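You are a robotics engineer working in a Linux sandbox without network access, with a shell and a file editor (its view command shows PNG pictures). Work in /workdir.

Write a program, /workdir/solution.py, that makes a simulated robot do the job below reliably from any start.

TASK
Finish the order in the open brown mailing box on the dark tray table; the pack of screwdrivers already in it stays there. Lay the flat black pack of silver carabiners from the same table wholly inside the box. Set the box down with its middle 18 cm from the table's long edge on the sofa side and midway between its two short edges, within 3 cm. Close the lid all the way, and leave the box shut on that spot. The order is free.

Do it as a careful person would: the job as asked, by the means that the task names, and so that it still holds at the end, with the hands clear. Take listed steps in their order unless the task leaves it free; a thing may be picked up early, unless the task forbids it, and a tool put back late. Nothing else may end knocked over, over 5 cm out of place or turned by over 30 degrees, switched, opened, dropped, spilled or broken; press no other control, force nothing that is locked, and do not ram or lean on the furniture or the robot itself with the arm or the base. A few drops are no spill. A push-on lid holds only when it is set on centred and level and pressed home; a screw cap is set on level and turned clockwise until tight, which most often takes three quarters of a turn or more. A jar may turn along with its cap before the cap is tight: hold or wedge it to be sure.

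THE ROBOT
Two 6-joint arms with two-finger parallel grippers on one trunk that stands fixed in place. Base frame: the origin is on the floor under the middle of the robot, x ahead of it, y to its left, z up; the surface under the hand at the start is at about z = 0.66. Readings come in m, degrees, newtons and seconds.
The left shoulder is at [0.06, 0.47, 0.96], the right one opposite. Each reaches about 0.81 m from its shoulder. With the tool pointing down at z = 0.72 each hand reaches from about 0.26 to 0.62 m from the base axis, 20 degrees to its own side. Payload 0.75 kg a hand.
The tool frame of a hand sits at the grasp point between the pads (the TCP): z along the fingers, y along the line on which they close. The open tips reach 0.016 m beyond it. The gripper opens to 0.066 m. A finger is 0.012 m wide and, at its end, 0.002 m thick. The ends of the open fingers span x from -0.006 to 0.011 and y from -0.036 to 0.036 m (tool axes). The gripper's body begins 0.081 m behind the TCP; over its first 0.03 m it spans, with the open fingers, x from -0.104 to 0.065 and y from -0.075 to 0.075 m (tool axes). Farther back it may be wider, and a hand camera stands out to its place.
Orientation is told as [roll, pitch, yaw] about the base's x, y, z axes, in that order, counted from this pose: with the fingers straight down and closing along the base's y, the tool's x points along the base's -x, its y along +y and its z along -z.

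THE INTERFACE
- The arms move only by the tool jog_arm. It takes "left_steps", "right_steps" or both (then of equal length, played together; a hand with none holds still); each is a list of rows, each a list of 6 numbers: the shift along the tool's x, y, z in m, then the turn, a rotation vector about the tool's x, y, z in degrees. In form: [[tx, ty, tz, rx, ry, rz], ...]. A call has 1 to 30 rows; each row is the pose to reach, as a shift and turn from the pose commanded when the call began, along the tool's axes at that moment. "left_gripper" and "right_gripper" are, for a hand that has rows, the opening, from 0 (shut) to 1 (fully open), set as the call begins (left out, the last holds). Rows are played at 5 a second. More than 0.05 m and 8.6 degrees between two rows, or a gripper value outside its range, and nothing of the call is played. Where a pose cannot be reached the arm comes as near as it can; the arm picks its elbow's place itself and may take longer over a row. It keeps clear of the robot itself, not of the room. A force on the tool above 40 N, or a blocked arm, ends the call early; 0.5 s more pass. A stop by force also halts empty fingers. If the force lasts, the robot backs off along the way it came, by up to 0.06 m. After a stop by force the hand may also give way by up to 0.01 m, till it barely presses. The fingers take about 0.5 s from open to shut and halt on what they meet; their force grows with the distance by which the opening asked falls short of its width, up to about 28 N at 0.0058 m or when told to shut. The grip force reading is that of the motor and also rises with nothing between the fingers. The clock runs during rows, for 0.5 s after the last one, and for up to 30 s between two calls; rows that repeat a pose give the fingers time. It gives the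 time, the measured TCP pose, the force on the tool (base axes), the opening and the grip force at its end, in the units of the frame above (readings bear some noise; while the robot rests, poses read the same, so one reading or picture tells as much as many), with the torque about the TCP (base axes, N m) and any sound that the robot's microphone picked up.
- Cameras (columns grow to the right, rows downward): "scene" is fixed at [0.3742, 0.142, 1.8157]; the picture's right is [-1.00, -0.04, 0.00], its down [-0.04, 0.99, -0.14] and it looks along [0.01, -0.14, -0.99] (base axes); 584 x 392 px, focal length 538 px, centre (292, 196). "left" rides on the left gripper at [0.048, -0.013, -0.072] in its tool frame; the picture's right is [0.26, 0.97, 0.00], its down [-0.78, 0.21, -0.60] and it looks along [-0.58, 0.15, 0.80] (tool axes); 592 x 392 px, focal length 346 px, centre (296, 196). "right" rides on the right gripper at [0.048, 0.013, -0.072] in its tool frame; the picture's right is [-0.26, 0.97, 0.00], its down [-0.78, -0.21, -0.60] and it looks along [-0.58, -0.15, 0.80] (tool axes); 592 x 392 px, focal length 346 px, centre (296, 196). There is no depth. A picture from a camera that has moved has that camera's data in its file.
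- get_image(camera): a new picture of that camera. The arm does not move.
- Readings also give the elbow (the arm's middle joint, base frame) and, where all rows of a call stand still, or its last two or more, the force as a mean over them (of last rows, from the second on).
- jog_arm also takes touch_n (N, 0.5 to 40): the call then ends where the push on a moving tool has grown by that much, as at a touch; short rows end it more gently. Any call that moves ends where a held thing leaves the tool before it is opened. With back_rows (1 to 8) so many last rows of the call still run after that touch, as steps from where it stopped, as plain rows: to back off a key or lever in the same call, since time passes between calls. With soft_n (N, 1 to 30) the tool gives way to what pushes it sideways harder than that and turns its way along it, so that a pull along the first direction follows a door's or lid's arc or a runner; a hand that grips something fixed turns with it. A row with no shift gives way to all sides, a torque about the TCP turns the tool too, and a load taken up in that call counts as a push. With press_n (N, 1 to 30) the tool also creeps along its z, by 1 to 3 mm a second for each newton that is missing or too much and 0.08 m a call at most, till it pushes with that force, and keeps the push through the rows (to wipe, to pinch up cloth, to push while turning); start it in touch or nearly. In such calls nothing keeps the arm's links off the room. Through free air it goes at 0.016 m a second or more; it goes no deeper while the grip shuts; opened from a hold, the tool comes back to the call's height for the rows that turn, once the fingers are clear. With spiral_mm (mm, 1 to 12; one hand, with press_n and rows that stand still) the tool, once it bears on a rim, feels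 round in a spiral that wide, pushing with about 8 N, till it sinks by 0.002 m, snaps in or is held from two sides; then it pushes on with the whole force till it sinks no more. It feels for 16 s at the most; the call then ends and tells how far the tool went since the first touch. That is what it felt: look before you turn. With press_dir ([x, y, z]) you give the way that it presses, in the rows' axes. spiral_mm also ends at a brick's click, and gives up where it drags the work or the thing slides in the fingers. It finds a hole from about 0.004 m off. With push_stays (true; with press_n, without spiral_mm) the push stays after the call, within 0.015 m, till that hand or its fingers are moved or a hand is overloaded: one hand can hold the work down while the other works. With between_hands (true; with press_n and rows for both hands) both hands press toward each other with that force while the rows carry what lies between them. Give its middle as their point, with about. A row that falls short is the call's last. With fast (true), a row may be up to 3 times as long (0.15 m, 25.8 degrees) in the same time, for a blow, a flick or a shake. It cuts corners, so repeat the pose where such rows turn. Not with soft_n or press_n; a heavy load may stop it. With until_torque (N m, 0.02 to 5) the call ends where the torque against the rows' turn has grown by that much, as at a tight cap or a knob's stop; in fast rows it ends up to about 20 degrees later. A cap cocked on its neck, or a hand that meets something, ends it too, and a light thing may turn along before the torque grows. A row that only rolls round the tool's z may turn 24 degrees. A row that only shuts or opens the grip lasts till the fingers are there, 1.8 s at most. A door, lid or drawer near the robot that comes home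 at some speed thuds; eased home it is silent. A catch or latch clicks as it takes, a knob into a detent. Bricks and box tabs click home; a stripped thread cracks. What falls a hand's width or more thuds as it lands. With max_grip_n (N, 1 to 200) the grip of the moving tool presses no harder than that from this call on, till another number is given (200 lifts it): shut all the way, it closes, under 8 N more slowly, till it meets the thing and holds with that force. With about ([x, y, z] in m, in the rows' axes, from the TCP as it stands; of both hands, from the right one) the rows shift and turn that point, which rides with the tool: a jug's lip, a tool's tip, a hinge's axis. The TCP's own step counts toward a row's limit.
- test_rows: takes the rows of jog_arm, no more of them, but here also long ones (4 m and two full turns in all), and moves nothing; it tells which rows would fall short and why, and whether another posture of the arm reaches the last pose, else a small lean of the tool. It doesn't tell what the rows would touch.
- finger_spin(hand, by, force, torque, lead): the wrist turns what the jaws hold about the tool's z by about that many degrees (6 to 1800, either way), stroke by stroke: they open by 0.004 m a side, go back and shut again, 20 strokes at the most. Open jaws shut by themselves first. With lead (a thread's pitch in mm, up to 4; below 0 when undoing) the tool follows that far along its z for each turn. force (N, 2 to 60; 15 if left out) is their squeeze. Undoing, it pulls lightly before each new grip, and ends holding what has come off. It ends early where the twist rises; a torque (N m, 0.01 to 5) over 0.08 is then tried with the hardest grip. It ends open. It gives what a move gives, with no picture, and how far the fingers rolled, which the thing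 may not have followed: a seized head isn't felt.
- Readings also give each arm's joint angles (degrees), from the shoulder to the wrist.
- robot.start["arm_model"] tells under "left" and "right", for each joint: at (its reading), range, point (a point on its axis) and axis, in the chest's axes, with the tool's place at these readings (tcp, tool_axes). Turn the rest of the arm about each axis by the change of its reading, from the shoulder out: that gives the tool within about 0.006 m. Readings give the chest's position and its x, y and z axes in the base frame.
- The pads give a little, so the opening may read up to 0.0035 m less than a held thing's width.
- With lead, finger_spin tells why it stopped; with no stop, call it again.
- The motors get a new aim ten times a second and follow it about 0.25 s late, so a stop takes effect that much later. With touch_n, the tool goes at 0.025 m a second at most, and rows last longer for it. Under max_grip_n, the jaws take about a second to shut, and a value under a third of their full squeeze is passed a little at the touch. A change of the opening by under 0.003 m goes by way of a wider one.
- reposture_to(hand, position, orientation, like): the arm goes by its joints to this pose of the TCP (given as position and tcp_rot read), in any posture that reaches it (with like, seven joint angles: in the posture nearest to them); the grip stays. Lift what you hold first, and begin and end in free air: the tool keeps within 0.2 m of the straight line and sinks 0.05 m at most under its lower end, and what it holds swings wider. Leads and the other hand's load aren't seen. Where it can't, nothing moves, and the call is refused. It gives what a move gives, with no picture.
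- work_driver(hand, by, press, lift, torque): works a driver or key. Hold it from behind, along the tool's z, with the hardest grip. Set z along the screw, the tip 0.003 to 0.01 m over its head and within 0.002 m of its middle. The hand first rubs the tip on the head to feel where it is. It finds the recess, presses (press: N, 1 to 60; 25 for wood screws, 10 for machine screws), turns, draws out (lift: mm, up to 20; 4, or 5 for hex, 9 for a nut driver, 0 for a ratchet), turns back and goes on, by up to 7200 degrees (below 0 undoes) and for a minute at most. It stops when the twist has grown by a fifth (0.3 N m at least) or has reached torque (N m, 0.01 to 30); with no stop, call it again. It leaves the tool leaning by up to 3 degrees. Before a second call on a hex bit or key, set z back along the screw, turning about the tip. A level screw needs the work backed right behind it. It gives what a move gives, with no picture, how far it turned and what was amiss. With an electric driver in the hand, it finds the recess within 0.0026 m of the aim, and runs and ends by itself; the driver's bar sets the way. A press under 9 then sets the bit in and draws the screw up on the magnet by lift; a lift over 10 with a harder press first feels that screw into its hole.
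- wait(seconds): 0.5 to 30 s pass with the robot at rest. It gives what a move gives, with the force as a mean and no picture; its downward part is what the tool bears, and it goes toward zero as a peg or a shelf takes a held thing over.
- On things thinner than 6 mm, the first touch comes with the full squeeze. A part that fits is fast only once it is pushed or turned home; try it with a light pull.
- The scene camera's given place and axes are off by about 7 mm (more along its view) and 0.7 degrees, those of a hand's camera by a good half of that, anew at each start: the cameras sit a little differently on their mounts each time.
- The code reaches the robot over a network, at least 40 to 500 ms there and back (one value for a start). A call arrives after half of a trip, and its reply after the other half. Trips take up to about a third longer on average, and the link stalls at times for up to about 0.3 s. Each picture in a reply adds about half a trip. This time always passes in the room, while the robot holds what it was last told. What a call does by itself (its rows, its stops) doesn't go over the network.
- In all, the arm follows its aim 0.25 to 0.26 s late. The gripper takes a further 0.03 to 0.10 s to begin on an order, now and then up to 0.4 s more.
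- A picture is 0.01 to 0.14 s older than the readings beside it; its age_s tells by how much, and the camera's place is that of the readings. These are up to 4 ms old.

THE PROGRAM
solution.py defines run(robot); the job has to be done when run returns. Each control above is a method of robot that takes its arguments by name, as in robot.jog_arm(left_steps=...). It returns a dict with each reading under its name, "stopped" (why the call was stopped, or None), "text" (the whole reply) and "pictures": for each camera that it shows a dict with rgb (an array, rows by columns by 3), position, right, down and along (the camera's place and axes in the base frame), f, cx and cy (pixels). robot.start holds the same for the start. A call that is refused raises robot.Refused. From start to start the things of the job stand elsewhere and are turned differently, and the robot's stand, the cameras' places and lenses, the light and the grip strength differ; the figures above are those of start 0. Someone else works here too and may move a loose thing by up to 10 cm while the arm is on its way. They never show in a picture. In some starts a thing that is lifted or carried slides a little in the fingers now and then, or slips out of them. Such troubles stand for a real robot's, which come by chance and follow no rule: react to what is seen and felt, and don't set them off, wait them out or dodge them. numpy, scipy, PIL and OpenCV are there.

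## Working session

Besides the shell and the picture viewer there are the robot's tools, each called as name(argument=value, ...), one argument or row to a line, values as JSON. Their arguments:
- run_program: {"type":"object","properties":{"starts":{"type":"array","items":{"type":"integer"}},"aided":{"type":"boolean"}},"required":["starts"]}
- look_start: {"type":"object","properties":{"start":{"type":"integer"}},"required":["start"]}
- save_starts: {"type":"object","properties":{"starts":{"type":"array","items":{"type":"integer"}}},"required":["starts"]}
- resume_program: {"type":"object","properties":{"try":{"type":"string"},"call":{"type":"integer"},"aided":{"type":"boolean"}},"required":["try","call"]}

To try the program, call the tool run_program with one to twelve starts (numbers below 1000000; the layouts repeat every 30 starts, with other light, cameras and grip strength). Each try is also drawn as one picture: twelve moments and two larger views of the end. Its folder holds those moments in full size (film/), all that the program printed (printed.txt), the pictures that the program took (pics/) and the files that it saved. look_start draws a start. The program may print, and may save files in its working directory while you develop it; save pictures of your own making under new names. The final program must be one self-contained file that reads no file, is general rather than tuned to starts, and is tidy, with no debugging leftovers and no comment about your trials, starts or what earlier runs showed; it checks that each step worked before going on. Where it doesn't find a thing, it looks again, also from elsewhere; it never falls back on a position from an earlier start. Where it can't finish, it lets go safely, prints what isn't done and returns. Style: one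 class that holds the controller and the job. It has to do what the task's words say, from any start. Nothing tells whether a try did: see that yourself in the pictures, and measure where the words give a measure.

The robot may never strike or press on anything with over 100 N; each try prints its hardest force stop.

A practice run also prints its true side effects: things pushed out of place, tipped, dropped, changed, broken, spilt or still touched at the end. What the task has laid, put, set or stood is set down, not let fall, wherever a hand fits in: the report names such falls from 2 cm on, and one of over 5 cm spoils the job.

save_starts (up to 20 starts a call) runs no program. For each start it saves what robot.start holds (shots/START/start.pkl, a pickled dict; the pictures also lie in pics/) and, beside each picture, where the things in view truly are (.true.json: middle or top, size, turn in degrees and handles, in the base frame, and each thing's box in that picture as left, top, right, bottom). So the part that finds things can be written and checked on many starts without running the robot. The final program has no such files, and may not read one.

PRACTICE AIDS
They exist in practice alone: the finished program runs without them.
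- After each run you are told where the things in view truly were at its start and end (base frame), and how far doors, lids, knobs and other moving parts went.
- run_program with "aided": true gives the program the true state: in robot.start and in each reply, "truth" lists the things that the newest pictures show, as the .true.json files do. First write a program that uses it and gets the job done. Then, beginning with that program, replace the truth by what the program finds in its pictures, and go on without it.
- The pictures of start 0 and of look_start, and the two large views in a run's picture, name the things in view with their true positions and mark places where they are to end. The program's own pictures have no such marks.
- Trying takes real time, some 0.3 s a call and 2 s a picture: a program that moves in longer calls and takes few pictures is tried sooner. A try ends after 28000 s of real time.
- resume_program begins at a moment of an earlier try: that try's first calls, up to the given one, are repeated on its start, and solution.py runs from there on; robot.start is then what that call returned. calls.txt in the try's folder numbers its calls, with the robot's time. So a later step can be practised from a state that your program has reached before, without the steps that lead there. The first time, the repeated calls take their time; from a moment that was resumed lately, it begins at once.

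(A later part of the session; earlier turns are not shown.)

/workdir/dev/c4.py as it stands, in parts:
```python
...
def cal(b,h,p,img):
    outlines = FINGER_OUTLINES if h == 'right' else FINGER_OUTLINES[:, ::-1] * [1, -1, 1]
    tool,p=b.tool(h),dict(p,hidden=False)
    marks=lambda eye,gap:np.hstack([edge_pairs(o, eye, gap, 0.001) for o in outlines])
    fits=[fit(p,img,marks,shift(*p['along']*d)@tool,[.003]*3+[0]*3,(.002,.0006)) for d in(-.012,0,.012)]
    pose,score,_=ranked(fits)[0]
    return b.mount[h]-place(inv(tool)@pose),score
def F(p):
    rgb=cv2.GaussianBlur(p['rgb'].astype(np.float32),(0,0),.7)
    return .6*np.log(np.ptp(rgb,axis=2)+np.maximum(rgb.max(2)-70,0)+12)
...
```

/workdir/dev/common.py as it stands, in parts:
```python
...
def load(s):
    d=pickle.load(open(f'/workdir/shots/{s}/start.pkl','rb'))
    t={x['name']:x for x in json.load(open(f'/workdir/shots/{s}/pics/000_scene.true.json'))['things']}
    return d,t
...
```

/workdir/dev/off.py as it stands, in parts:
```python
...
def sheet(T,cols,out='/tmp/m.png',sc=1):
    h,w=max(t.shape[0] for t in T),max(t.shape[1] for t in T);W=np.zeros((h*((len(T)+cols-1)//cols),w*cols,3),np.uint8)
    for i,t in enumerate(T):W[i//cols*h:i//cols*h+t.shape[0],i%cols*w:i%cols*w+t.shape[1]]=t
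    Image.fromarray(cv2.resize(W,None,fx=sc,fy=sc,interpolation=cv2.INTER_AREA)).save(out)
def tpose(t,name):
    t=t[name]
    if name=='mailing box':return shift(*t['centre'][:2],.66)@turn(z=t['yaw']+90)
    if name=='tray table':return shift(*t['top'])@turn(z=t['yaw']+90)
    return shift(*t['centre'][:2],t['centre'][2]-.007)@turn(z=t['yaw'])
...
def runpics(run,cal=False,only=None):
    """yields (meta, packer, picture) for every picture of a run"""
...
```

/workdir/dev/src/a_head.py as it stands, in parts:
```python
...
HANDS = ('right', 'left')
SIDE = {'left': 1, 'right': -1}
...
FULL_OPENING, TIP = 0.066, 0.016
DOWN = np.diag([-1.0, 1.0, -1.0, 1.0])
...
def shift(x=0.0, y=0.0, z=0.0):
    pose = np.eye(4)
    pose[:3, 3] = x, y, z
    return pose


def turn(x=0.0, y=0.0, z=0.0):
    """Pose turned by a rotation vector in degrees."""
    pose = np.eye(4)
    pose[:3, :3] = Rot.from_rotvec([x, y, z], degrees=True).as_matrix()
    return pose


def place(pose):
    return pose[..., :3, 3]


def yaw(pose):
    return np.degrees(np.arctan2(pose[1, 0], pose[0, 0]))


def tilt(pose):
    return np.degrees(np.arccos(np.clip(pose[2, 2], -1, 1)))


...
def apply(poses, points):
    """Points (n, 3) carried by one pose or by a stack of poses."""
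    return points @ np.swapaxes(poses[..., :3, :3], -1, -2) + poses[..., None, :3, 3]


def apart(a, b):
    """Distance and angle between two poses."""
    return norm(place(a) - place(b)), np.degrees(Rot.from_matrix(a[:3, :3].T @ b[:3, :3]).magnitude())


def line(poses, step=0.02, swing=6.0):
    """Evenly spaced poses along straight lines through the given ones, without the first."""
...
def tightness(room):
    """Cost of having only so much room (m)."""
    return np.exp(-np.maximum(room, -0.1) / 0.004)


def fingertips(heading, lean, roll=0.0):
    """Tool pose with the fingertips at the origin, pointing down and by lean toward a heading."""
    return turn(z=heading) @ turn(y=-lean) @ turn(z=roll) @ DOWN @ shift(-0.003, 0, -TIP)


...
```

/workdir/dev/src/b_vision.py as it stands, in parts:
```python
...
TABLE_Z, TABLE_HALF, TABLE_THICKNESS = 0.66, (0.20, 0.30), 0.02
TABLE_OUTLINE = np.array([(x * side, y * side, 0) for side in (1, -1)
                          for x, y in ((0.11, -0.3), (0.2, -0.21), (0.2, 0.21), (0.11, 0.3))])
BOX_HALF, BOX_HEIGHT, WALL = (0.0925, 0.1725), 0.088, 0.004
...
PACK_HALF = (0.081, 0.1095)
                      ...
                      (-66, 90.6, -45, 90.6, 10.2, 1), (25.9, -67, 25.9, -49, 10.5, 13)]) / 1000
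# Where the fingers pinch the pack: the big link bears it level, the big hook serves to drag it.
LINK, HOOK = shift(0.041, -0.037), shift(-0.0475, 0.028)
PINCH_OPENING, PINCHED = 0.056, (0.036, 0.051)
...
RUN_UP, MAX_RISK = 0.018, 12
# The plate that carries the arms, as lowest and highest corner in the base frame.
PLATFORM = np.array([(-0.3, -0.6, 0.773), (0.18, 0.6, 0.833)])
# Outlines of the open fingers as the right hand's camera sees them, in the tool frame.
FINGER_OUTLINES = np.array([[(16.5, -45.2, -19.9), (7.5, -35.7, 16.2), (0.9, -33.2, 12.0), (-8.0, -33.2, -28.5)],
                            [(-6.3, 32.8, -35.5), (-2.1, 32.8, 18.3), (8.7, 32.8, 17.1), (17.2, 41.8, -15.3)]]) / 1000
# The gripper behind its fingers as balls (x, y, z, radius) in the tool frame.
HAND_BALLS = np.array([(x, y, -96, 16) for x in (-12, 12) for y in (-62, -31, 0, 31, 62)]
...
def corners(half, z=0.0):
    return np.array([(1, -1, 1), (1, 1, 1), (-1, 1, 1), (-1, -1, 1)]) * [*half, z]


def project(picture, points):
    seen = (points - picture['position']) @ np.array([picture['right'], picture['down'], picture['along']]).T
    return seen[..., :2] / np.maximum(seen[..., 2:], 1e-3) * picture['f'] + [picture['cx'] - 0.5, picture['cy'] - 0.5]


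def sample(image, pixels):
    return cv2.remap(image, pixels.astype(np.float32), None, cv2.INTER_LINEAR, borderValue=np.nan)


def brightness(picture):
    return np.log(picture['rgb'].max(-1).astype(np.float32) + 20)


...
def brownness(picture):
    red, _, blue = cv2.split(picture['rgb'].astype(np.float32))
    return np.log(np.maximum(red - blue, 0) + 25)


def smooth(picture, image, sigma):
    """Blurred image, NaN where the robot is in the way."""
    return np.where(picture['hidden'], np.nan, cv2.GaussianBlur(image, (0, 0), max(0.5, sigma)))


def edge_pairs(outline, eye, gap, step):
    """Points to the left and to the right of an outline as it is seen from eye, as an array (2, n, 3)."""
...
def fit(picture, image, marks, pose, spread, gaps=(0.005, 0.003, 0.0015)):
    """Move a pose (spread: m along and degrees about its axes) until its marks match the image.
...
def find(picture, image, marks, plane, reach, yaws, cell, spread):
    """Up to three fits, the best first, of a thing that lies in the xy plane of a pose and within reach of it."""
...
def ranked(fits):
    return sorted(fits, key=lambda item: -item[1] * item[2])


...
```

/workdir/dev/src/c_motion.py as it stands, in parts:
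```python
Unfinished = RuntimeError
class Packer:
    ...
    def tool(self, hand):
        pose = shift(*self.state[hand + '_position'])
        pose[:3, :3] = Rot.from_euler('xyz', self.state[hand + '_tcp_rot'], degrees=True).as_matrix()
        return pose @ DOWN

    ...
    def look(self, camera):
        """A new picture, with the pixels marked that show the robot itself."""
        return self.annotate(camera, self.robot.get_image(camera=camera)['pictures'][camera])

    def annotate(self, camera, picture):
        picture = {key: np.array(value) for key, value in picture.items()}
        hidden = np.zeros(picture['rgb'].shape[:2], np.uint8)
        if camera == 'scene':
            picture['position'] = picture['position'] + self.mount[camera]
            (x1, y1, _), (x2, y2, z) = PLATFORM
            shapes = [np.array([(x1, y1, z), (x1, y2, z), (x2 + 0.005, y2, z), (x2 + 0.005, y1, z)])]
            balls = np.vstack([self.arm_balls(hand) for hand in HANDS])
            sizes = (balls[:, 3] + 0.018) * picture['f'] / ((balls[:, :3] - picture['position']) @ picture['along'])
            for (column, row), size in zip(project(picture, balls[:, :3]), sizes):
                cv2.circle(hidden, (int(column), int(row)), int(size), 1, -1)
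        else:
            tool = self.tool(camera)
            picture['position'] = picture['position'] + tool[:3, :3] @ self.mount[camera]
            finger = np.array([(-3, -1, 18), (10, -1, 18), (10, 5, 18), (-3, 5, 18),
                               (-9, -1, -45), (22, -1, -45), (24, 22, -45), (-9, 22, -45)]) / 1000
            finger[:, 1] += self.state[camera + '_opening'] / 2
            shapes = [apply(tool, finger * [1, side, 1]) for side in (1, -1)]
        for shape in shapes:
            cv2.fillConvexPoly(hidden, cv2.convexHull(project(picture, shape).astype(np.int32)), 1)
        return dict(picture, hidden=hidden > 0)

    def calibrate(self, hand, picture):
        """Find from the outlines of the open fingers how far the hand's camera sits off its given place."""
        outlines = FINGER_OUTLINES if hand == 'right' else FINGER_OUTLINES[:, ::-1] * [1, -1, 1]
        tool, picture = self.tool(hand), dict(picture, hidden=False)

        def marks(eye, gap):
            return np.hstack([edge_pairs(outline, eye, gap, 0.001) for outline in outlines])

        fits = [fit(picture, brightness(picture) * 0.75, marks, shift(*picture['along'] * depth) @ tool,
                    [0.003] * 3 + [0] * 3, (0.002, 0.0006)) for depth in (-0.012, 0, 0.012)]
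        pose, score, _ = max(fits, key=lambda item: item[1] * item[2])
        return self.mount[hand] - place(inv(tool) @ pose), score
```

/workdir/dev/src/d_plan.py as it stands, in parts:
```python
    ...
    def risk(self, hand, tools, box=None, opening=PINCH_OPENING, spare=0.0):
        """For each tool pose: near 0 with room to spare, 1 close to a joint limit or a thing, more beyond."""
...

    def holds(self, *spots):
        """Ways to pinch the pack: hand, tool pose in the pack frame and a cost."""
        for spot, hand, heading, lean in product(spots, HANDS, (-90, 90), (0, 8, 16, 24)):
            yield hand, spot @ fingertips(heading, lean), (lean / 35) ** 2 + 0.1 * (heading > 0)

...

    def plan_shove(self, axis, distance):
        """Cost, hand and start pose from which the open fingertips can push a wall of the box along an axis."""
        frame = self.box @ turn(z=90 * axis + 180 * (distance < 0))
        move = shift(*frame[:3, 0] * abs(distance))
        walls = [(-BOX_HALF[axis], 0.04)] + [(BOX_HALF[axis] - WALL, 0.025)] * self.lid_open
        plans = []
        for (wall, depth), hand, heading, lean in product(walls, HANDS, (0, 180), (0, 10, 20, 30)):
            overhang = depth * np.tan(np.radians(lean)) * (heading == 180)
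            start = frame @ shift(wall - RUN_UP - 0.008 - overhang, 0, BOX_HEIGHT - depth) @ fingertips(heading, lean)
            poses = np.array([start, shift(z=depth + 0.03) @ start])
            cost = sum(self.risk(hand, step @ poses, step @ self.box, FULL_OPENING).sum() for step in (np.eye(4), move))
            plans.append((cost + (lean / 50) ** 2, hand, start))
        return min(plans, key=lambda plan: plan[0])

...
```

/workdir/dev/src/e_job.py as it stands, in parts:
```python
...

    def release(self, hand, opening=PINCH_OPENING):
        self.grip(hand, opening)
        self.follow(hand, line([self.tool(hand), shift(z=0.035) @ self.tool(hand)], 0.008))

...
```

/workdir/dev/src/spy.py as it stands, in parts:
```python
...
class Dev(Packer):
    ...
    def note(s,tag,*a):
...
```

View /tmp/m.png

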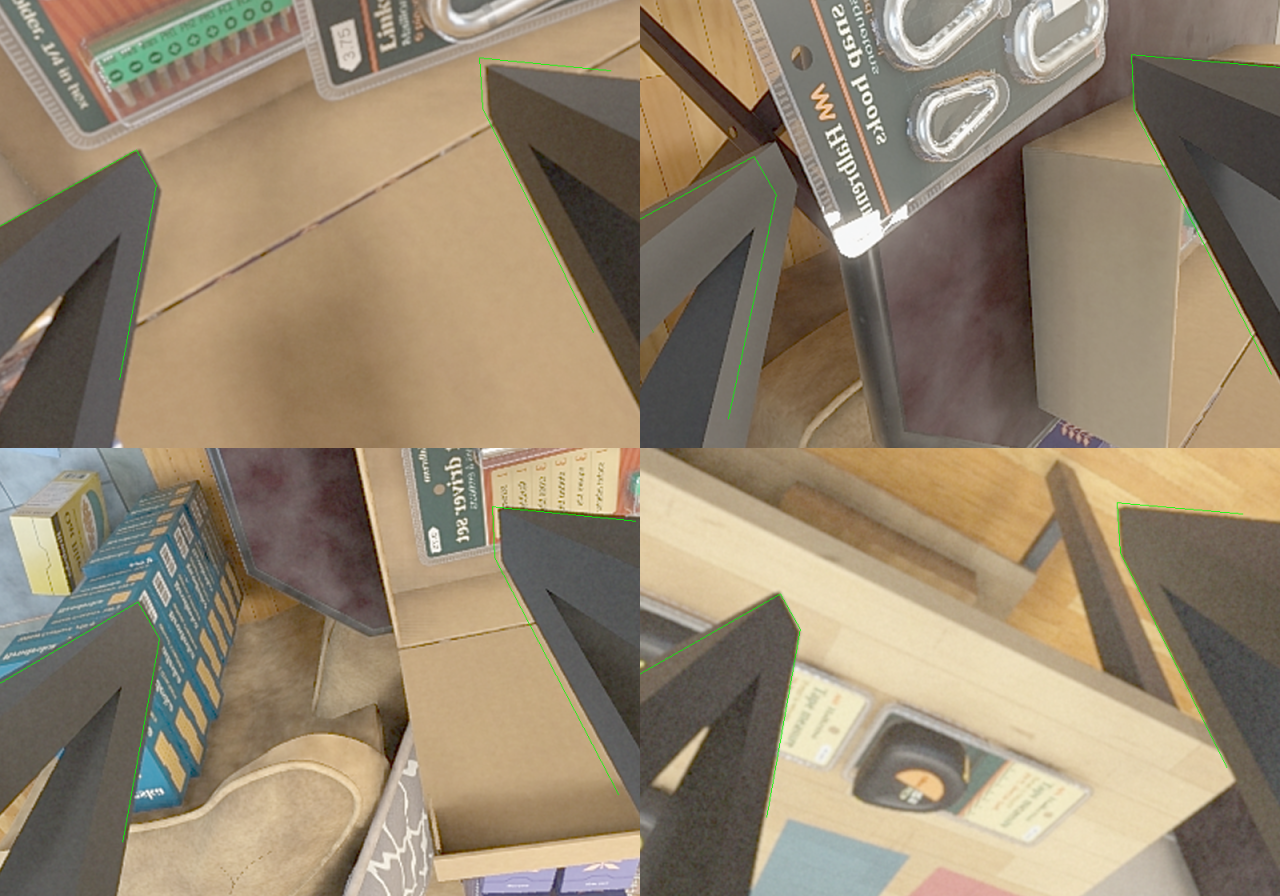

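```bash
cd /workdir/dev; cat > c9.py <<'E'
from c4 import *
import c4
O=np.array([[[17.3, -44.8, -20.3], [10.3, -28.0, 15.7], [-0.0, -31.1, 15.6], [-12.1, -33.5, -27.2]], [[-9.1, 33.8, -34.4], [5.7, 30.0, 15.9], [9.4, 32.4, 16.0], [15.8, 45.0, -14.6]]])/1000
for m,b,p in runpics('../runs/021_start19',only=[25]):
    q=dict(p,position=apply(b.tool('left'),np.array([[.048,-.013,-.0716]]))[0])
    for f,i,j,u in((0,1,0,(185.6,148.8)),(0,2,3,(198.8,172.5)),(1,1,0,(409.4,128.8)),(1,2,3,(408,95))):
        P=O[f,i]+(O[f,j]-O[f,i])*np.linspace(-.4,.4,161)[:,None];U=project(q,apply(b.tool('left'),P*[1,-1,1]));e=norm(U-[591.5-u[0],u[1]-.5],axis=1);O[f,i]=P[e.argmin()];print(e.min())
O=O.round(4);print((O*1000).round(1).tolist());c4.FINGER_OUTLINES=O;T=[];R=[]
for s in range(40):
  d,t=load(s)
  for h in HANDS:
    b=Packer(types.SimpleNamespace(start=d));p=b.annotate(h,d['pictures'][h]);q=cal(b,h,p,F(p));q2=cal(b,h,p,brightness(p)*.75);R.append(np.r_[q[0]*1000,q[1],norm(q[0]-q2[0])*1000])
    b.mount[h]=q[0];p=b.annotate(h,d['pictures'][h]);im=((p['rgb']/255.)**.5*255).astype(np.uint8)
    for o in O*[1,-SIDE[h],1]: cv2.polylines(im,[project(p,apply(b.tool(h),o)).round().astype(np.int32)],False,(0,255,0),2)
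    T.append((q[1],im[60:340]))
R=np.array(R);print(R[::2].mean(0),R[::2].std(0),R[1::2].mean(0),R[1::2].std(0),R[R[:,4]>1.5],R[:,3].min(),sep='\n')
sheet([x[1] for x in sorted(T,key=lambda x:x[0])[:6]],3,sc=.7)
E
python3 c9.py 2>&1 | grep -v Warn
```

```text
0.8632758137169422
2.030183282438448
0.6998111267674485
0.5067826753922743
[[[17.3, -44.8, -20.3], [10.7, -28.9, 13.7], [0.5, -31.0, 17.5], [-12.1, -33.5, -27.2]], [[-9.1, 33.8, -34.4], [3.5, 30.6, 8.4], [9.5, 32.6, 15.5], [15.8, 45.0, -14.6]]]
[-0.501  0.178  2.78   0.76   0.625]
[3.615 2.261 3.281 0.043 0.95 ]
[-0.406 -0.159  1.244  0.764  0.808]
[3.241 2.29  4.56  0.071 0.676]
[[ 2.229  1.161  0.506  0.74   1.965]
 [-0.304  3.13   3.509  0.703  2.18 ]
 [-4.012 -2.525 -0.919  0.709  2.398]
 [ 2.603 -1.181  4.516  0.737  1.546]
 [-2.559 -3.074  6.678  0.672  1.55 ]
 [-4.739  0.367  9.263  0.744  2.348]
 [-2.38   1.78   7.412  0.737  2.158]
 [-0.063 -1.24  -0.424  0.743  1.956]
 [-0.679  3.107 -2.394  0.675  4.716]
 [-0.568  0.637 -0.306  0.76   1.912]
 [-0.61   1.672  1.621  0.754  1.565]
 [ 1.516  2.971  7.096  0.805  1.861]
 [ 0.291 -1.231  2.195  0.735  1.619]
 [ 4.528  1.499  1.582  0.722  1.928]
 [ 2.725  2.785 -0.845  0.804  1.897]]
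0.566038479462513
```

View /tmp/m.png

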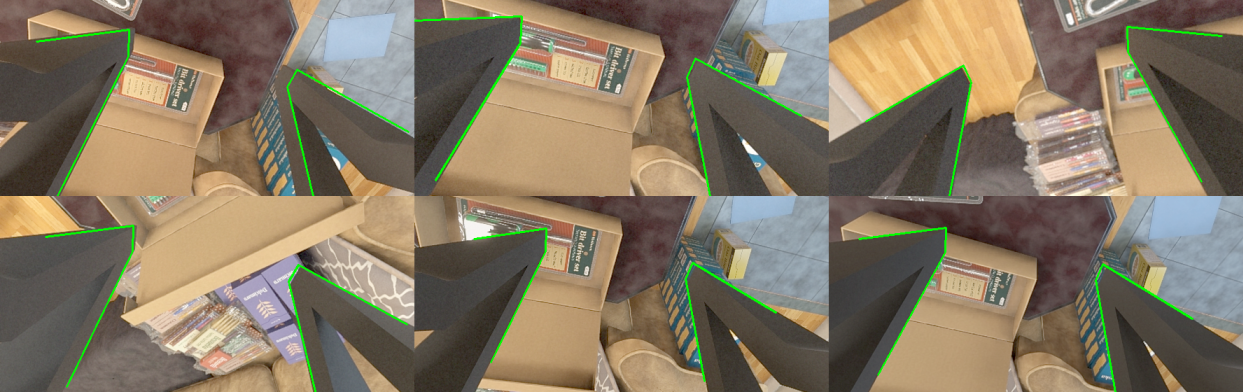

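```bash
cd /workdir/dev; python3 - <<'E'
import re
s=open('src/b_vision.py').read()
a=s.index('FINGER_OUTLINES =');b=s.index('# The gripper behind')
s=s[:a]+'''FINGER_OUTLINES = np.array([[(17.3, -44.8, -20.3), (10.7, -28.9, 13.7), (0.5, -31.0, 17.5), (-12.1, -33.5, -27.2)],
                            [(-9.1, 33.8, -34.4), (3.5, 30.6, 8.4), (9.5, 32.6, 15.5), (15.8, 45.0, -14.6)]]) / 1000
'''+s[b:]
open('src/b_vision.py','w').write(s)
E
cat > h1.py <<'E'
from off import *
for m,b,p in runpics('../runs/021_start1',only=[32,34,37,39,41,43,61]):
    t=m['truth']['carabiner pack'];tb=tpose(m['truth'],'mailing box');off=place(m['box'])-place(tb)
    hold=shift(.02,.0695,.0005)@fingertips(-102,90,-90);e=b.tool('right')@inv(hold)
    if m['n']>42:e=m['box']@shift(z=.06)@turn(z=180)
    t0=time.time();f=find(p,brightness(p),pack_marks,e,.06+.04*(m['n']>42),range(-20,21,4),.002,(.004,.004,.008,4,4,2))[0];o=[]
    for k in range(3):
        c=apply(f[0],corners(PACK_HALF));o.append('%s y%.1f t%.0f/%d zlow%.0f s%.2f'%(((place(f[0]@shift(z=.007))-off-t['centre'])*1000).round(),yaw(f[0])-t['yaw'],tilt(f[0]),t['tilt'],(c[:,2].min()-t['foot_top_z'][0])*1000,f[1]))
        f=fit(p,brightness(p),pack_marks,f[0],(.004,.004,.008,4,4,2),(.002,.002))
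    print(m['n'],*o,'%.1fs'%(time.time()-t0),sep=' | ')
E
python3 h1.py
```

```text
32 | [-5.  2. 14.] y-0.2 t12/16 zlow22 s0.65 | [-5.  2. 14.] y-0.2 t12/16 zlow22 s0.65 | [-5.  2. 14.] y-0.2 t12/16 zlow22 s0.65 | 4.8s
34 | [-2. -3.  1.] y-0.7 t12/23 zlow23 s0.66 | [-2. -3.  1.] y-0.7 t12/23 zlow23 s0.66 | [-2. -3.  1.] y-0.7 t12/23 zlow23 s0.66 | 5.1s
37 | [-0.  0. 10.] y-0.5 t19/21 zlow14 s0.52 | [-1.  0. 11.] y-0.5 t19/21 zlow14 s0.52 | [-1.  0. 11.] y-0.5 t19/21 zlow14 s0.52 | 5.1s
39 | [ 1.  1. 10.] y-0.4 t32/33 zlow11 s0.51 | [-0.  1. 12.] y-0.5 t32/33 zlow13 s0.51 | [-0.  1. 11.] y-0.5 t32/33 zlow13 s0.51 | 5.3s
41 | [1. 2. 8.] y-0.3 t21/23 zlow10 s0.49 | [ 0.  1. 11.] y-0.4 t21/23 zlow14 s0.48 | [ 0.  1. 11.] y-0.4 t21/23 zlow14 s0.48 | 5.1s
43 | [-2.  0. 13.] y0.7 t4/3 zlow10 s0.65 | [-3. -0. 17.] y0.8 t3/3 zlow15 s0.64 | [-3. -0. 17.] y0.8 t3/3 zlow15 s0.64 | 4.9s
61 | [-7. -1. 25.] y0.7 t18/15 zlow18 s0.61 | [-7. -1. 26.] y0.7 t18/15 zlow19 s0.60 | [-7. -1. 27.] y0.8 t18/15 zlow19 s0.60 | 5.4s
```

```bash
cd /workdir/dev; python3 - <<'E'
s=open('src/b_vision.py').read()
a=s.index('# Where the fingers pinch');b=s.index('# The plate that')
s=s[:a]+'''PACK_WEIGHT = np.array([(0, -0.024, 0)])
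# The blisters by which it can be slid: x, y and width.
HOOKS = ((0.005, 0.018, 0.031), (-0.046, 0.004, 0.036), (0.0497, 0.026, 0.027))
# Its end is pinched with the fingertips at this y; the hand is turned by TWIST to keep off the lid.
EDGE_Y, TWIST = 0.068, 12
# Its way into the box: y and height of its far end, slope and roll. One corner goes in first.
ENTRY = ((-0.130, 0.150, 28, 24), (-0.135, 0.085, 28, 24), (-0.148, 0.045, 30, 4), (-0.152, 0.008, 30, 0))
# The way of the lower fingertip from there, as it lets the near end down: y, height and lean.
LET_DOWN = ((0.040, 0.052, 45), (0.058, 0.042, 32), (0.088, 0.042, 27), (0.095, 0.13, 32))
RUN_UP, MAX_RISK = 0.03, 12
'''+s[b:]
s=s.replace('''def project(''','''def on_table(points):
    """How far points of the table frame lie inside its edge."""
    x, y = abs(points[..., 0]), abs(points[..., 1])
    return np.min([TABLE_HALF[0] - x, TABLE_HALF[1] - y, (TABLE_OUTLINE[2].sum() - x - y) / np.sqrt(2)], axis=0)


def overlap(box, packs):
    """How far a pack in these poses has to move toward the robot to pass the box's front wall."""
    outline = corners(PACK_HALF)
    points = apply(inv(box) @ packs, np.vstack(np.linspace(outline, np.roll(outline, 1, 0), 15)))
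    past = np.maximum(abs(points[..., 1]) - BOX_HALF[1] - 0.01, 0)
    return (points[..., 0] + BOX_HALF[0] + 0.014 - past).max(-1)


def edge_hold(hand, y=EDGE_Y, z=0.0, lean=90.0, twist=TWIST):
    """Tool pose with the fingers one above the other at the +y end of a pack."""
    side = SIDE[hand]
    return shift(-side * 0.018, y, z) @ fingertips(side * twist - 90, lean, side * 90)


def entry_poses(hand, box, stops=ENTRY):
    """Poses of a pack on its way into the box, with its +y end toward a hand."""
    return np.array([box @ turn(z=90 - 90 * SIDE[hand]) @ shift(0, y, z) @ turn(x=slope) @ turn(y=-SIDE[hand] * roll)
                     @ shift(y=PACK_HALF[1]) for y, z, slope, roll in stops])


def let_down_poses(hand, box):
    side = SIDE[hand]
    return np.array([box @ turn(z=90 - 90 * side) @ edge_hold(hand, *stop) @ shift(y=-side * FULL_OPENING / 2)
                     for stop in LET_DOWN])


def project(''',1)
s=s.replace('''def smooth(''','''def colourfulness(picture):
    """Low for the dark grey of the fingers."""
    rgb = cv2.GaussianBlur(picture['rgb'].astype(np.float32), (0, 0), 0.7)
    return 0.6 * np.log(np.maximum(np.ptp(rgb, axis=2), 8) + np.maximum(rgb.max(2) - 70, 0) + 12)


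def smooth(''',1)
open('src/b_vision.py','w').write(s)

s=open('src/a_head.py').read()
s=s.replace('''def tilt(''','''def flat(pose):
    """A pose without its height and tilt."""
    return shift(*place(pose)[:2]) @ turn(z=np.degrees(np.arctan2(-pose[0, 1], pose[1, 1])))


def tilt(''',1)
open('src/a_head.py','w').write(s)

s=open('src/c_motion.py').read()
a=s.index('    def calibrate')
s=s[:a]+'''    def calibrate(self, hand):
        """Find from the outlines of the open fingers how far the hand's camera sits off its given place."""
        outlines = FINGER_OUTLINES if hand == 'right' else FINGER_OUTLINES[:, ::-1] * [1, -1, 1]
        tool, picture = self.tool(hand), dict(self.look(hand), hidden=False)
        image = np.maximum(colourfulness(picture), colourfulness(self.robot.start['pictures'][hand]))

        def marks(eye, gap):
            return np.hstack([edge_pairs(outline, eye, gap, 0.001) for outline in outlines])

        pose, score, _ = ranked(fit(picture, image, marks, shift(*picture['along'] * depth) @ tool, [0.003] * 3 + [0] * 3,
                                    (0.002, 0.0006)) for depth in np.linspace(-0.014, 0.014, 5))[0]
        if score > 0.4:
            self.mount[hand] = self.mount[hand] - place(inv(tool) @ pose)
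        self.note('mount', self.mount[hand], score)

'''
s=s.replace("(-9, -1, -45), (22, -1, -45), (24, 22, -45), (-9, 22, -45)]) / 1000","(-16, -1, -55), (22, -1, -55), (24, 26, -55), (-16, 26, -55)]) / 1000")
s=s.replace("(-3, -1, 18), (10, -1, 18), (10, 5, 18), (-3, 5, 18)","(-3, -3, 18), (11, -3, 18), (11, 5, 18), (-3, 5, 18)")
open('src/c_motion.py','w').write(s)

s=open('src/d_plan.py').read()
a=s.index('    def holds(');b=s.index('    def plan_shove')
s=s[:a]+'''    def edge_spot(self, hand):
        """Where the pack lies safely with its header out over the table's end on a hand's side."""
        side = SIDE[hand]
        return self.table @ shift(-0.11, side * (TABLE_HALF[1] - 0.043)) @ turn(z=90 - side * (90 + TWIST))

    def picking_hand(self):
        def cost(hand):
            spot = self.edge_spot(hand)
            distance, angle = apart(self.pack, spot)
            return self.risk(hand, spot @ edge_hold(hand, lean=68)) + distance + angle / 100

        return min(HANDS, key=cost)

    def route(self, goal):
        """Poses along which the pack slides to a goal, clear of the box. It makes a wide turn first."""
        stops = [self.pack, goal]
        if apart(*stops)[1] > 35:
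            x, y, _ = place(inv(self.table) @ self.pack)
            stops.insert(1, shift(*place(self.table @ shift(x, np.clip(y, -0.15, 0.15)))) @ turn(z=yaw(goal)))
        poses = line(stops, 0.01, 3)
        poses[:, :3, 3] -= np.maximum(overlap(self.box, poses), 0)[:, None] * self.box[:3, 0]
        return line([self.pack, *poses], 0.014, 4)

    def plan_drag(self, route):
        """Hand, hold and blister width that take the pack farthest along a route, and the part they cover."""
        plans = []
        for (x, y, width), hand, heading, lean in product(HOOKS, HANDS, (-90, 90), (0, 10, 20, 30)):
            hold = shift(x, y) @ fingertips(heading, lean)
            risks = self.risk(hand, np.array([shift(z=0.03) @ self.pack, self.pack, *route]) @ hold, opening=0.045)
            count = np.cumprod(risks[2:] < max(2, risks[1])).sum()
            tipping = tightness(on_table(place(inv(self.table) @ self.pack @ shift(x, y))) - 0.015)
            cost = (risks[:count + 2].max() + tipping + (lean / 40) ** 2 + 8 * abs(x)
                    + (count < len(route)) + len(route) / (count + 0.01))
            plans.append((cost, hand, hold, width, route[:count]))
        cost, *plan = min(plans, key=lambda plan: plan[0])
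        self.note('drag', cost, plan[0], plan[1], len(plan[3]), len(route))
        if not len(plan[3]) or cost > 4 * MAX_RISK:
            raise Unfinished('the carabiner pack is out of reach')
        return plan

    def plan_laying(self, hand):
        """The cost of laying the pack in with a hand, and how far the box should first be slid along x and y."""
        held = entry_poses(hand, self.box, ENTRY[::3]) @ edge_hold(hand)
        empty = let_down_poses(hand, self.box)
        now, plans = place(inv(self.table) @ self.box), []
        for move in product(np.arange(-4, 3) * 0.02, np.arange(-6, 7) * 0.03):
            if any(move) and ((abs(now[:2] + move) > np.maximum(abs(now[:2]), (0.145, 0.17))).any()
                              or overlap(self.box @ shift(*move), self.pack) > 0):
                continue
            steps = [self.box @ shift(*move) @ shift(y=error) @ inv(self.box) for error in (-0.02, 0.02)]
            cost = max(self.risk(hand, step @ held, step @ self.box, 0).max()
                       + self.risk(hand, step @ empty, step @ self.box).max() for step in steps)
            plans.append((cost + 0.5 * np.count_nonzero(move) + 3 * norm(move), move))
        return min(plans)

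    def meeting(self, giver, taker):
        """A pose above the table at which both hands can hold the pack."""
        poses = np.array([shift(*place(self.table @ shift(x, y, 0.2))) @ turn(z=90 - 90 * SIDE[giver] + angle)
                          for x, y, angle in product((-0.14, -0.11, -0.08), np.linspace(-0.2, 0.2, 11), (-15, 0, 15))])
        holds = [(giver, edge_hold(giver)), *[(taker, turn(z=180) @ edge_hold(taker, y)) for y in (EDGE_Y, 0.145)]]
        costs = sum(self.risk(hand, poses @ hold, spare=0.01) for hand, hold in holds)
        return poses[(costs - 5 * on_table(place(inv(self.table) @ poses))).argmin()]

'''+s[b:]
s=s.replace("opening=PINCH_OPENING","opening=FULL_OPENING")
s=s.replace("frame = self.box @ turn(z=90 * axis + 180 * (distance < 0))","frame = shift(*place(self.box)) @ turn(z=yaw(self.table) + 90 * axis + 180 * (distance < 0))")
open('src/d_plan.py','w').write(s)
E
cat > p1.py <<'E'
from off import *
def desc(T): return '%.0f/%.0f'%(yaw(T@DOWN),tilt(T@DOWN))
for s in range(30):
    d,t=load(s);b=Packer(types.SimpleNamespace(start=d));b.table,b.box,b.pack=[tpose(t,n) for n in('tray table','mailing box','carabiner pack')]
    o=[];b.note=lambda t,*a:o.append('drag %.1f %s x%.0f %s %d/%d'%(a[0],a[1][0],a[2][0,3]*1000,desc(a[2]),a[3],a[4]))
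    h=b.picking_hand();o.append(h)
    try:
      for i in range(3):
        r=b.route(b.edge_spot(h));m=on_table(apply(inv(b.table)@r,PACK_WEIGHT)).min();o.append('m%.0f'%(m*1000))
        p=b.plan_drag(r);b.pack=p[3][-1]
        if len(p[3])==len(r):break
    except Exception as e:o.append(str(e))
    o.append('pick %.1f'%max(b.risk(h,b.pack@edge_hold(h,*a)) for a in((.13,.1,48,-5),(.14,.005,68),(.06,0,68))))
    c,mv=b.plan_laying(h);o.append('lay %.1f %s'%(c,np.round(mv,2)))
    if c>12:
        g=HANDS[h=='right'];c,mv=b.plan_laying(g);o.append('other %.1f %s'%(c,np.round(mv,2)))
    for ax in(0,1):
        if mv[ax]:k=b.plan_shove(ax,mv[ax]);o.append('sh %.1f'%k[0]);b.box=b.box@shift(*np.eye(2)[ax]*mv[ax])
    if 'other' in ' '.join(o):M=b.meeting(h,g);o.append('meet %s %.0f %.1f'%(place(M),yaw(M),b.risk(g,M@turn(z=180)@edge_hold(g,.145))))
    print(s,' | '.join(o))
E
sed -i 's/opening=PINCH_OPENING/opening=0.05/' src/e_job.py; python3 p1.py
```

```text
0 right | m40 | drag 1.3 r x5 90/10 42/42 | pick 0.2 | lay 0.1 [0. 0.]
1 right | m43 | drag 1.1 r x5 90/10 11/11 | pick 0.2 | lay 0.1 [0. 0.]
2 left | m43 | drag 2.8 l x5 -90/10 37/37 | pick 0.2 | lay 0.1 [0. 0.]
3 left | m43 | drag 1.4 l x5 -90/20 38/38 | pick 0.2 | lay 0.1 [0. 0.]
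4 left | m43 | drag 1.1 l x5 90/10 21/21 | pick 0.2 | lay 0.1 [0. 0.]
5 left | m43 | drag 2.9 l x5 -90/30 35/35 | pick 0.1 | lay 1.0 [0.   0.12] | sh 0.4
6 right | m43 | drag 4.5 r x-46 90/10 16/28 | m43 | drag 1.2 r x5 90/10 12/12 | pick 0.2 | lay 0.1 [0. 0.]
7 right | m43 | drag 1.4 r x5 90/10 24/24 | pick 0.2 | lay 0.1 [0. 0.]
8 left | m43 | drag 1.1 l x5 90/0 24/24 | pick 0.2 | lay 0.8 [-0.06  0.  ] | sh 0.2
9 right | m43 | drag 1.1 r x5 90/10 27/27 | pick 0.1 | lay 0.1 [0. 0.]
10 left | m43 | drag 1.4 l x5 -90/20 37/37 | pick 0.2 | lay 0.1 [0. 0.]
11 left | m43 | drag 4.5 l x50 90/0 60/95 | m43 | drag 37.2 l x50 -90/0 1/35 | m43 | drag 3402.5 l x50 -90/0 0/34 | the carabiner pack is out of reach | pick 692583.7 | lay 171.0 [ 0.02 -0.03] | other 10689.9 [0. 0.] | meet [0.337 0.125 0.86 ] 0 26.2
12 right | m43 | drag 1.1 r x5 -90/10 14/14 | pick 0.1 | lay 6.2 [-0.02 -0.15] | sh 0.0 | sh 0.0
13 left | m43 | drag 3.7 r x5 -90/0 21/39 | m43 | drag 1.1 l x5 -90/0 18/18 | pick 0.2 | lay 0.8 [-0.06  0.  ] | sh 0.4
14 right | m43 | drag 1.3 r x5 90/10 27/27 | pick 0.2 | lay 0.1 [0. 0.]
15 right | m43 | drag 1.1 r x5 90/10 16/16 | pick 0.2 | lay 0.1 [0. 0.]
16 left | m43 | drag 1.7 l x5 -90/20 42/42 | pick 0.2 | lay 0.1 [0. 0.]
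17 right | m43 | drag 1.1 r x5 -90/0 20/20 | pick 0.2 | lay 0.3 [0. 0.]
18 right | m43 | drag 1.1 r x5 90/0 21/21 | pick 0.1 | lay 1.1 [ 0.   -0.15] | sh 0.8
19 left | m43 | drag 1.3 l x5 -90/10 34/34 | pick 0.1 | lay 0.1 [0. 0.]
20 right | m43 | drag 1.5 r x-46 -90/0 22/22 | pick 0.2 | lay 0.1 [0. 0.]
21 right | m43 | drag 1.4 r x5 90/10 14/14 | pick 0.2 | lay 0.1 [0. 0.]
22 right | m43 | drag 1.3 r x5 90/10 41/41 | pick 0.2 | lay 0.1 [0. 0.]
23 right | m43 | drag 1.4 r x-46 90/0 17/17 | pick 0.2 | lay 0.1 [0. 0.]
24 right | m43 | drag 1.4 r x-46 -90/0 53/53 | pick 0.2 | lay 0.1 [0. 0.]
25 left | m43 | drag 2.5 l x5 -90/20 38/38 | pick 0.2 | lay 0.1 [0. 0.]
26 left | m43 | drag 1.5 l x5 -90/20 32/32 | pick 0.2 | lay 0.1 [0. 0.]
27 left | m43 | drag 2.4 l x-46 -90/30 34/34 | pick 0.1 | lay 0.9 [0. 0.]
28 left | m43 | drag 1.4 l x5 -90/20 33/33 | pick 0.2 | lay 0.1 [0. 0.]
29 right | m43 | drag 1.5 r x-46 -90/0 46/46 | pick 0.2 | lay 0.1 [0. 0.]
```

```bash
cd /workdir/dev; python3 - <<'E'
s=open('src/b_vision.py').read()
a=s.index('# The way of the lower');b=s.index('RUN_UP,')
s=s[:a]+'''# The way of the lower fingertip from there, as it lets the near end down: y, height, lean and roll.
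LET_DOWN = ((0.040, 0.052, 45, 6), (0.058, 0.042, 32, 13), (0.088, 0.042, 27, 15), (0.095, 0.13, 32, 15))
# Places (x, y, turn) at the table's left end where the pack lies safely with its header out over the edge.
EDGE_SPOTS = ((-0.11, 0.257, 0), (-0.11, 0.257, -12), (-0.125, 0.226, 33))
'''+s[b:]
a=s.index("    return np.array([box @ turn(z=90 - 90 * side) @ edge_hold");b=s.index('def project(')
s=s[:a]+'''    return np.array([box @ turn(z=90 - 90 * side) @ shift(z=z) @ turn(y=-side * roll) @ edge_hold(hand, y, 0, lean)
                     @ shift(y=-side * FULL_OPENING / 2) for y, z, lean, roll in LET_DOWN])


'''+s[b:]
open('src/b_vision.py','w').write(s)
s=open('src/d_plan.py').read()
a=s.index('    def edge_spot');b=s.index('    def route')
s=s[:a]+'''    def pick_risk(self, hand, pack):
        return self.risk(hand, np.array([pack @ edge_hold(hand, z=z, lean=68) for z in (0, 0.06, 0.12)])).max()

    def plan_pick(self):
        """The hand that is to take the pack, and the place at the table's edge from which it takes it."""
        plans = []
        for hand, (x, y, angle) in product(HANDS, EDGE_SPOTS):
            spot = self.table @ shift(x, SIDE[hand] * y) @ turn(z=90 + SIDE[hand] * (angle - 90))
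            distance, swing = apart(self.pack, spot)
            plans.append((self.pick_risk(hand, spot) + distance + (swing + 1.5 * abs(angle)) / 100, hand, spot))
        return min(plans, key=lambda plan: plan[0])[1:]

'''+s[b:]
s=s.replace("product(np.arange(-4, 3) * 0.02, np.arange(-6, 7) * 0.03)","product((0.02, 0, -0.02, -0.03, -0.04, -0.06), np.arange(-8, 9) * 0.02)")
open('src/d_plan.py','w').write(s)
s=open('p1.py').read()
s=s.replace("h=b.picking_hand();o.append(h)","h,E=b.plan_pick();o.append(h+' %.0f'%yaw(inv(b.table)@E))").replace("b.edge_spot(h)","E").replace("print(s,' | '","if len(sys.argv)<2 or str(s) in sys.argv:print(s,' | '")
open('p1.py','w').write(s)
E
python3 p1.py 0 2 5 6 8 9 11 12 13 17 18 19 27 28 29
```

```text
0 right -168 | m40 | drag 1.3 r x5 90/10 42/42 | pick 0.2 | lay 0.9 [0. 0.]
2 left 0 | m42 | drag 3.1 l x5 -90/20 37/37 | pick 0.6 | lay 1.3 [0.   0.16] | sh 0.0
5 left 0 | m47 | drag 2.9 l x5 -90/30 35/35 | pick 0.2 | lay 1.0 [0.   0.08] | sh 0.2
6 right -168 | m43 | drag 4.5 r x-46 90/10 16/28 | m43 | drag 1.2 r x5 90/10 12/12 | pick 0.2 | lay 1.1 [0.   0.08] | sh 0.0
8 left -12 | m43 | drag 1.1 l x5 90/0 24/24 | pick 0.2 | lay 0.7 [0. 0.]
9 right 180 | m43 | drag 1.1 r x5 90/10 27/27 | pick 0.2 | lay 0.8 [0. 0.]
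11 right 147 | m65 | drag 1.6 l x-46 90/0 24/24 | pick 0.3 | lay 10689.9 [0. 0.] | other 81556.8 [0.02 0.04] | sh 1.5 | sh 0.0 | meet [0.337 0.125 0.86 ] 180 0.0
12 right 180 | m47 | drag 1.1 r x5 -90/10 14/14 | pick 0.2 | lay 1.7 [-0.04 -0.14] | sh 0.0 | sh 0.0
13 left -12 | m43 | drag 3.7 r x5 -90/0 21/39 | m43 | drag 1.1 l x5 -90/0 18/18 | pick 0.2 | lay 0.5 [0. 0.]
17 right -168 | m43 | drag 1.1 r x5 -90/0 20/20 | pick 0.2 | lay 0.7 [0. 0.]
18 right -168 | m43 | drag 1.1 r x5 90/0 21/21 | pick 0.1 | lay 1.0 [ 0.  -0.1] | sh 0.3
19 left 0 | m47 | drag 1.4 l x5 90/0 34/34 | pick 0.2 | lay 0.6 [0. 0.]
27 left 0 | m43 | drag 2.4 l x-46 -90/30 34/34 | pick 0.3 | lay 0.3 [0. 0.]
28 left -12 | m43 | drag 1.4 l x5 -90/20 33/33 | pick 0.2 | lay 0.4 [0. 0.]
29 right 180 | m47 | drag 1.6 r x-46 -90/0 42/42 | pick 0.4 | lay 0.5 [0. 0.]
```

```bash
cd /workdir/dev; cat > hm.py <<'E'
from off import *
res=.004;X,Y=np.meshgrid(np.arange(.5,-.25,-res),np.arange(.75,-.85,-res),indexing='ij');P=[]
for s in range(0,40,2):
    d,t=load(s);b=Packer(types.SimpleNamespace(start=d));p=b.annotate('scene',d['pictures']['scene'])
    T,B=tpose(t,'tray table'),tpose(t,'mailing box')
    f=fit(p,brownness(p),box_marks,B,(.012,.012,0,0,0,1),(.012,.005,.002));T=shift(*(place(f[0])-place(B)))@T
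    P.append((p,smooth(p,brightness(p),1.2),T))
Z=np.arange(.3,1.0,.02);S=[];C=[]
for z in Z:
    V=[];c=[]
    for p,im,T in P:
        u=project(p,apply(T,np.dstack([X,Y,0*X+z-.66])));v=sample(im,u);v=v-cv2.GaussianBlur(v,(0,0),3);V.append(v/np.sqrt(cv2.blur(v*v,(9,9))+.003));c.append(sample(p['rgb'].astype(np.float32),u)+0*v[...,None])
    V=np.array(V);n=np.isfinite(V).sum(0);S.append(cv2.blur((np.nansum(V,0)**2-np.nansum(V*V,0))/(n*(n-1)+4),(7,7)));C.append(np.nansum(c,0)/(np.isfinite(c).sum(0)+1e-6))
S=np.array(S);k=S.argmax(0);H=Z[k];rgb=np.take_along_axis(np.array(C),k[None,...,None],0)[0].astype(np.uint8)
im=cv2.resize(rgb,None,fx=3.5,fy=3.5)
for i in range(3,H.shape[0],8):
    for j in range(3,H.shape[1],8):
        if S.max(0)[i,j]>.12 and H[i,j]>.55:cv2.putText(im,'%d'%round(H[i,j]*100),(int(j*3.5)-8,int(i*3.5)+4),0,.38,(0,255,0) if H[i,j]<.67 else (255,255,0))
for x in(-.2,0,.2,.4):cv2.line(im,(0,int((.5-x)/res*3.5)),(20,int((.5-x)/res*3.5)),(255,0,0),2)
for y in np.arange(-.8,.7,.2):cv2.putText(im,'%.1f'%y,(int((.75-y)/res*3.5)-12,im.shape[0]-5),0,.5,(255,0,0),2)
sheet([im],1)
E
python3 hm.py 2>&1 | tail -3
```

```text
(no output)
```

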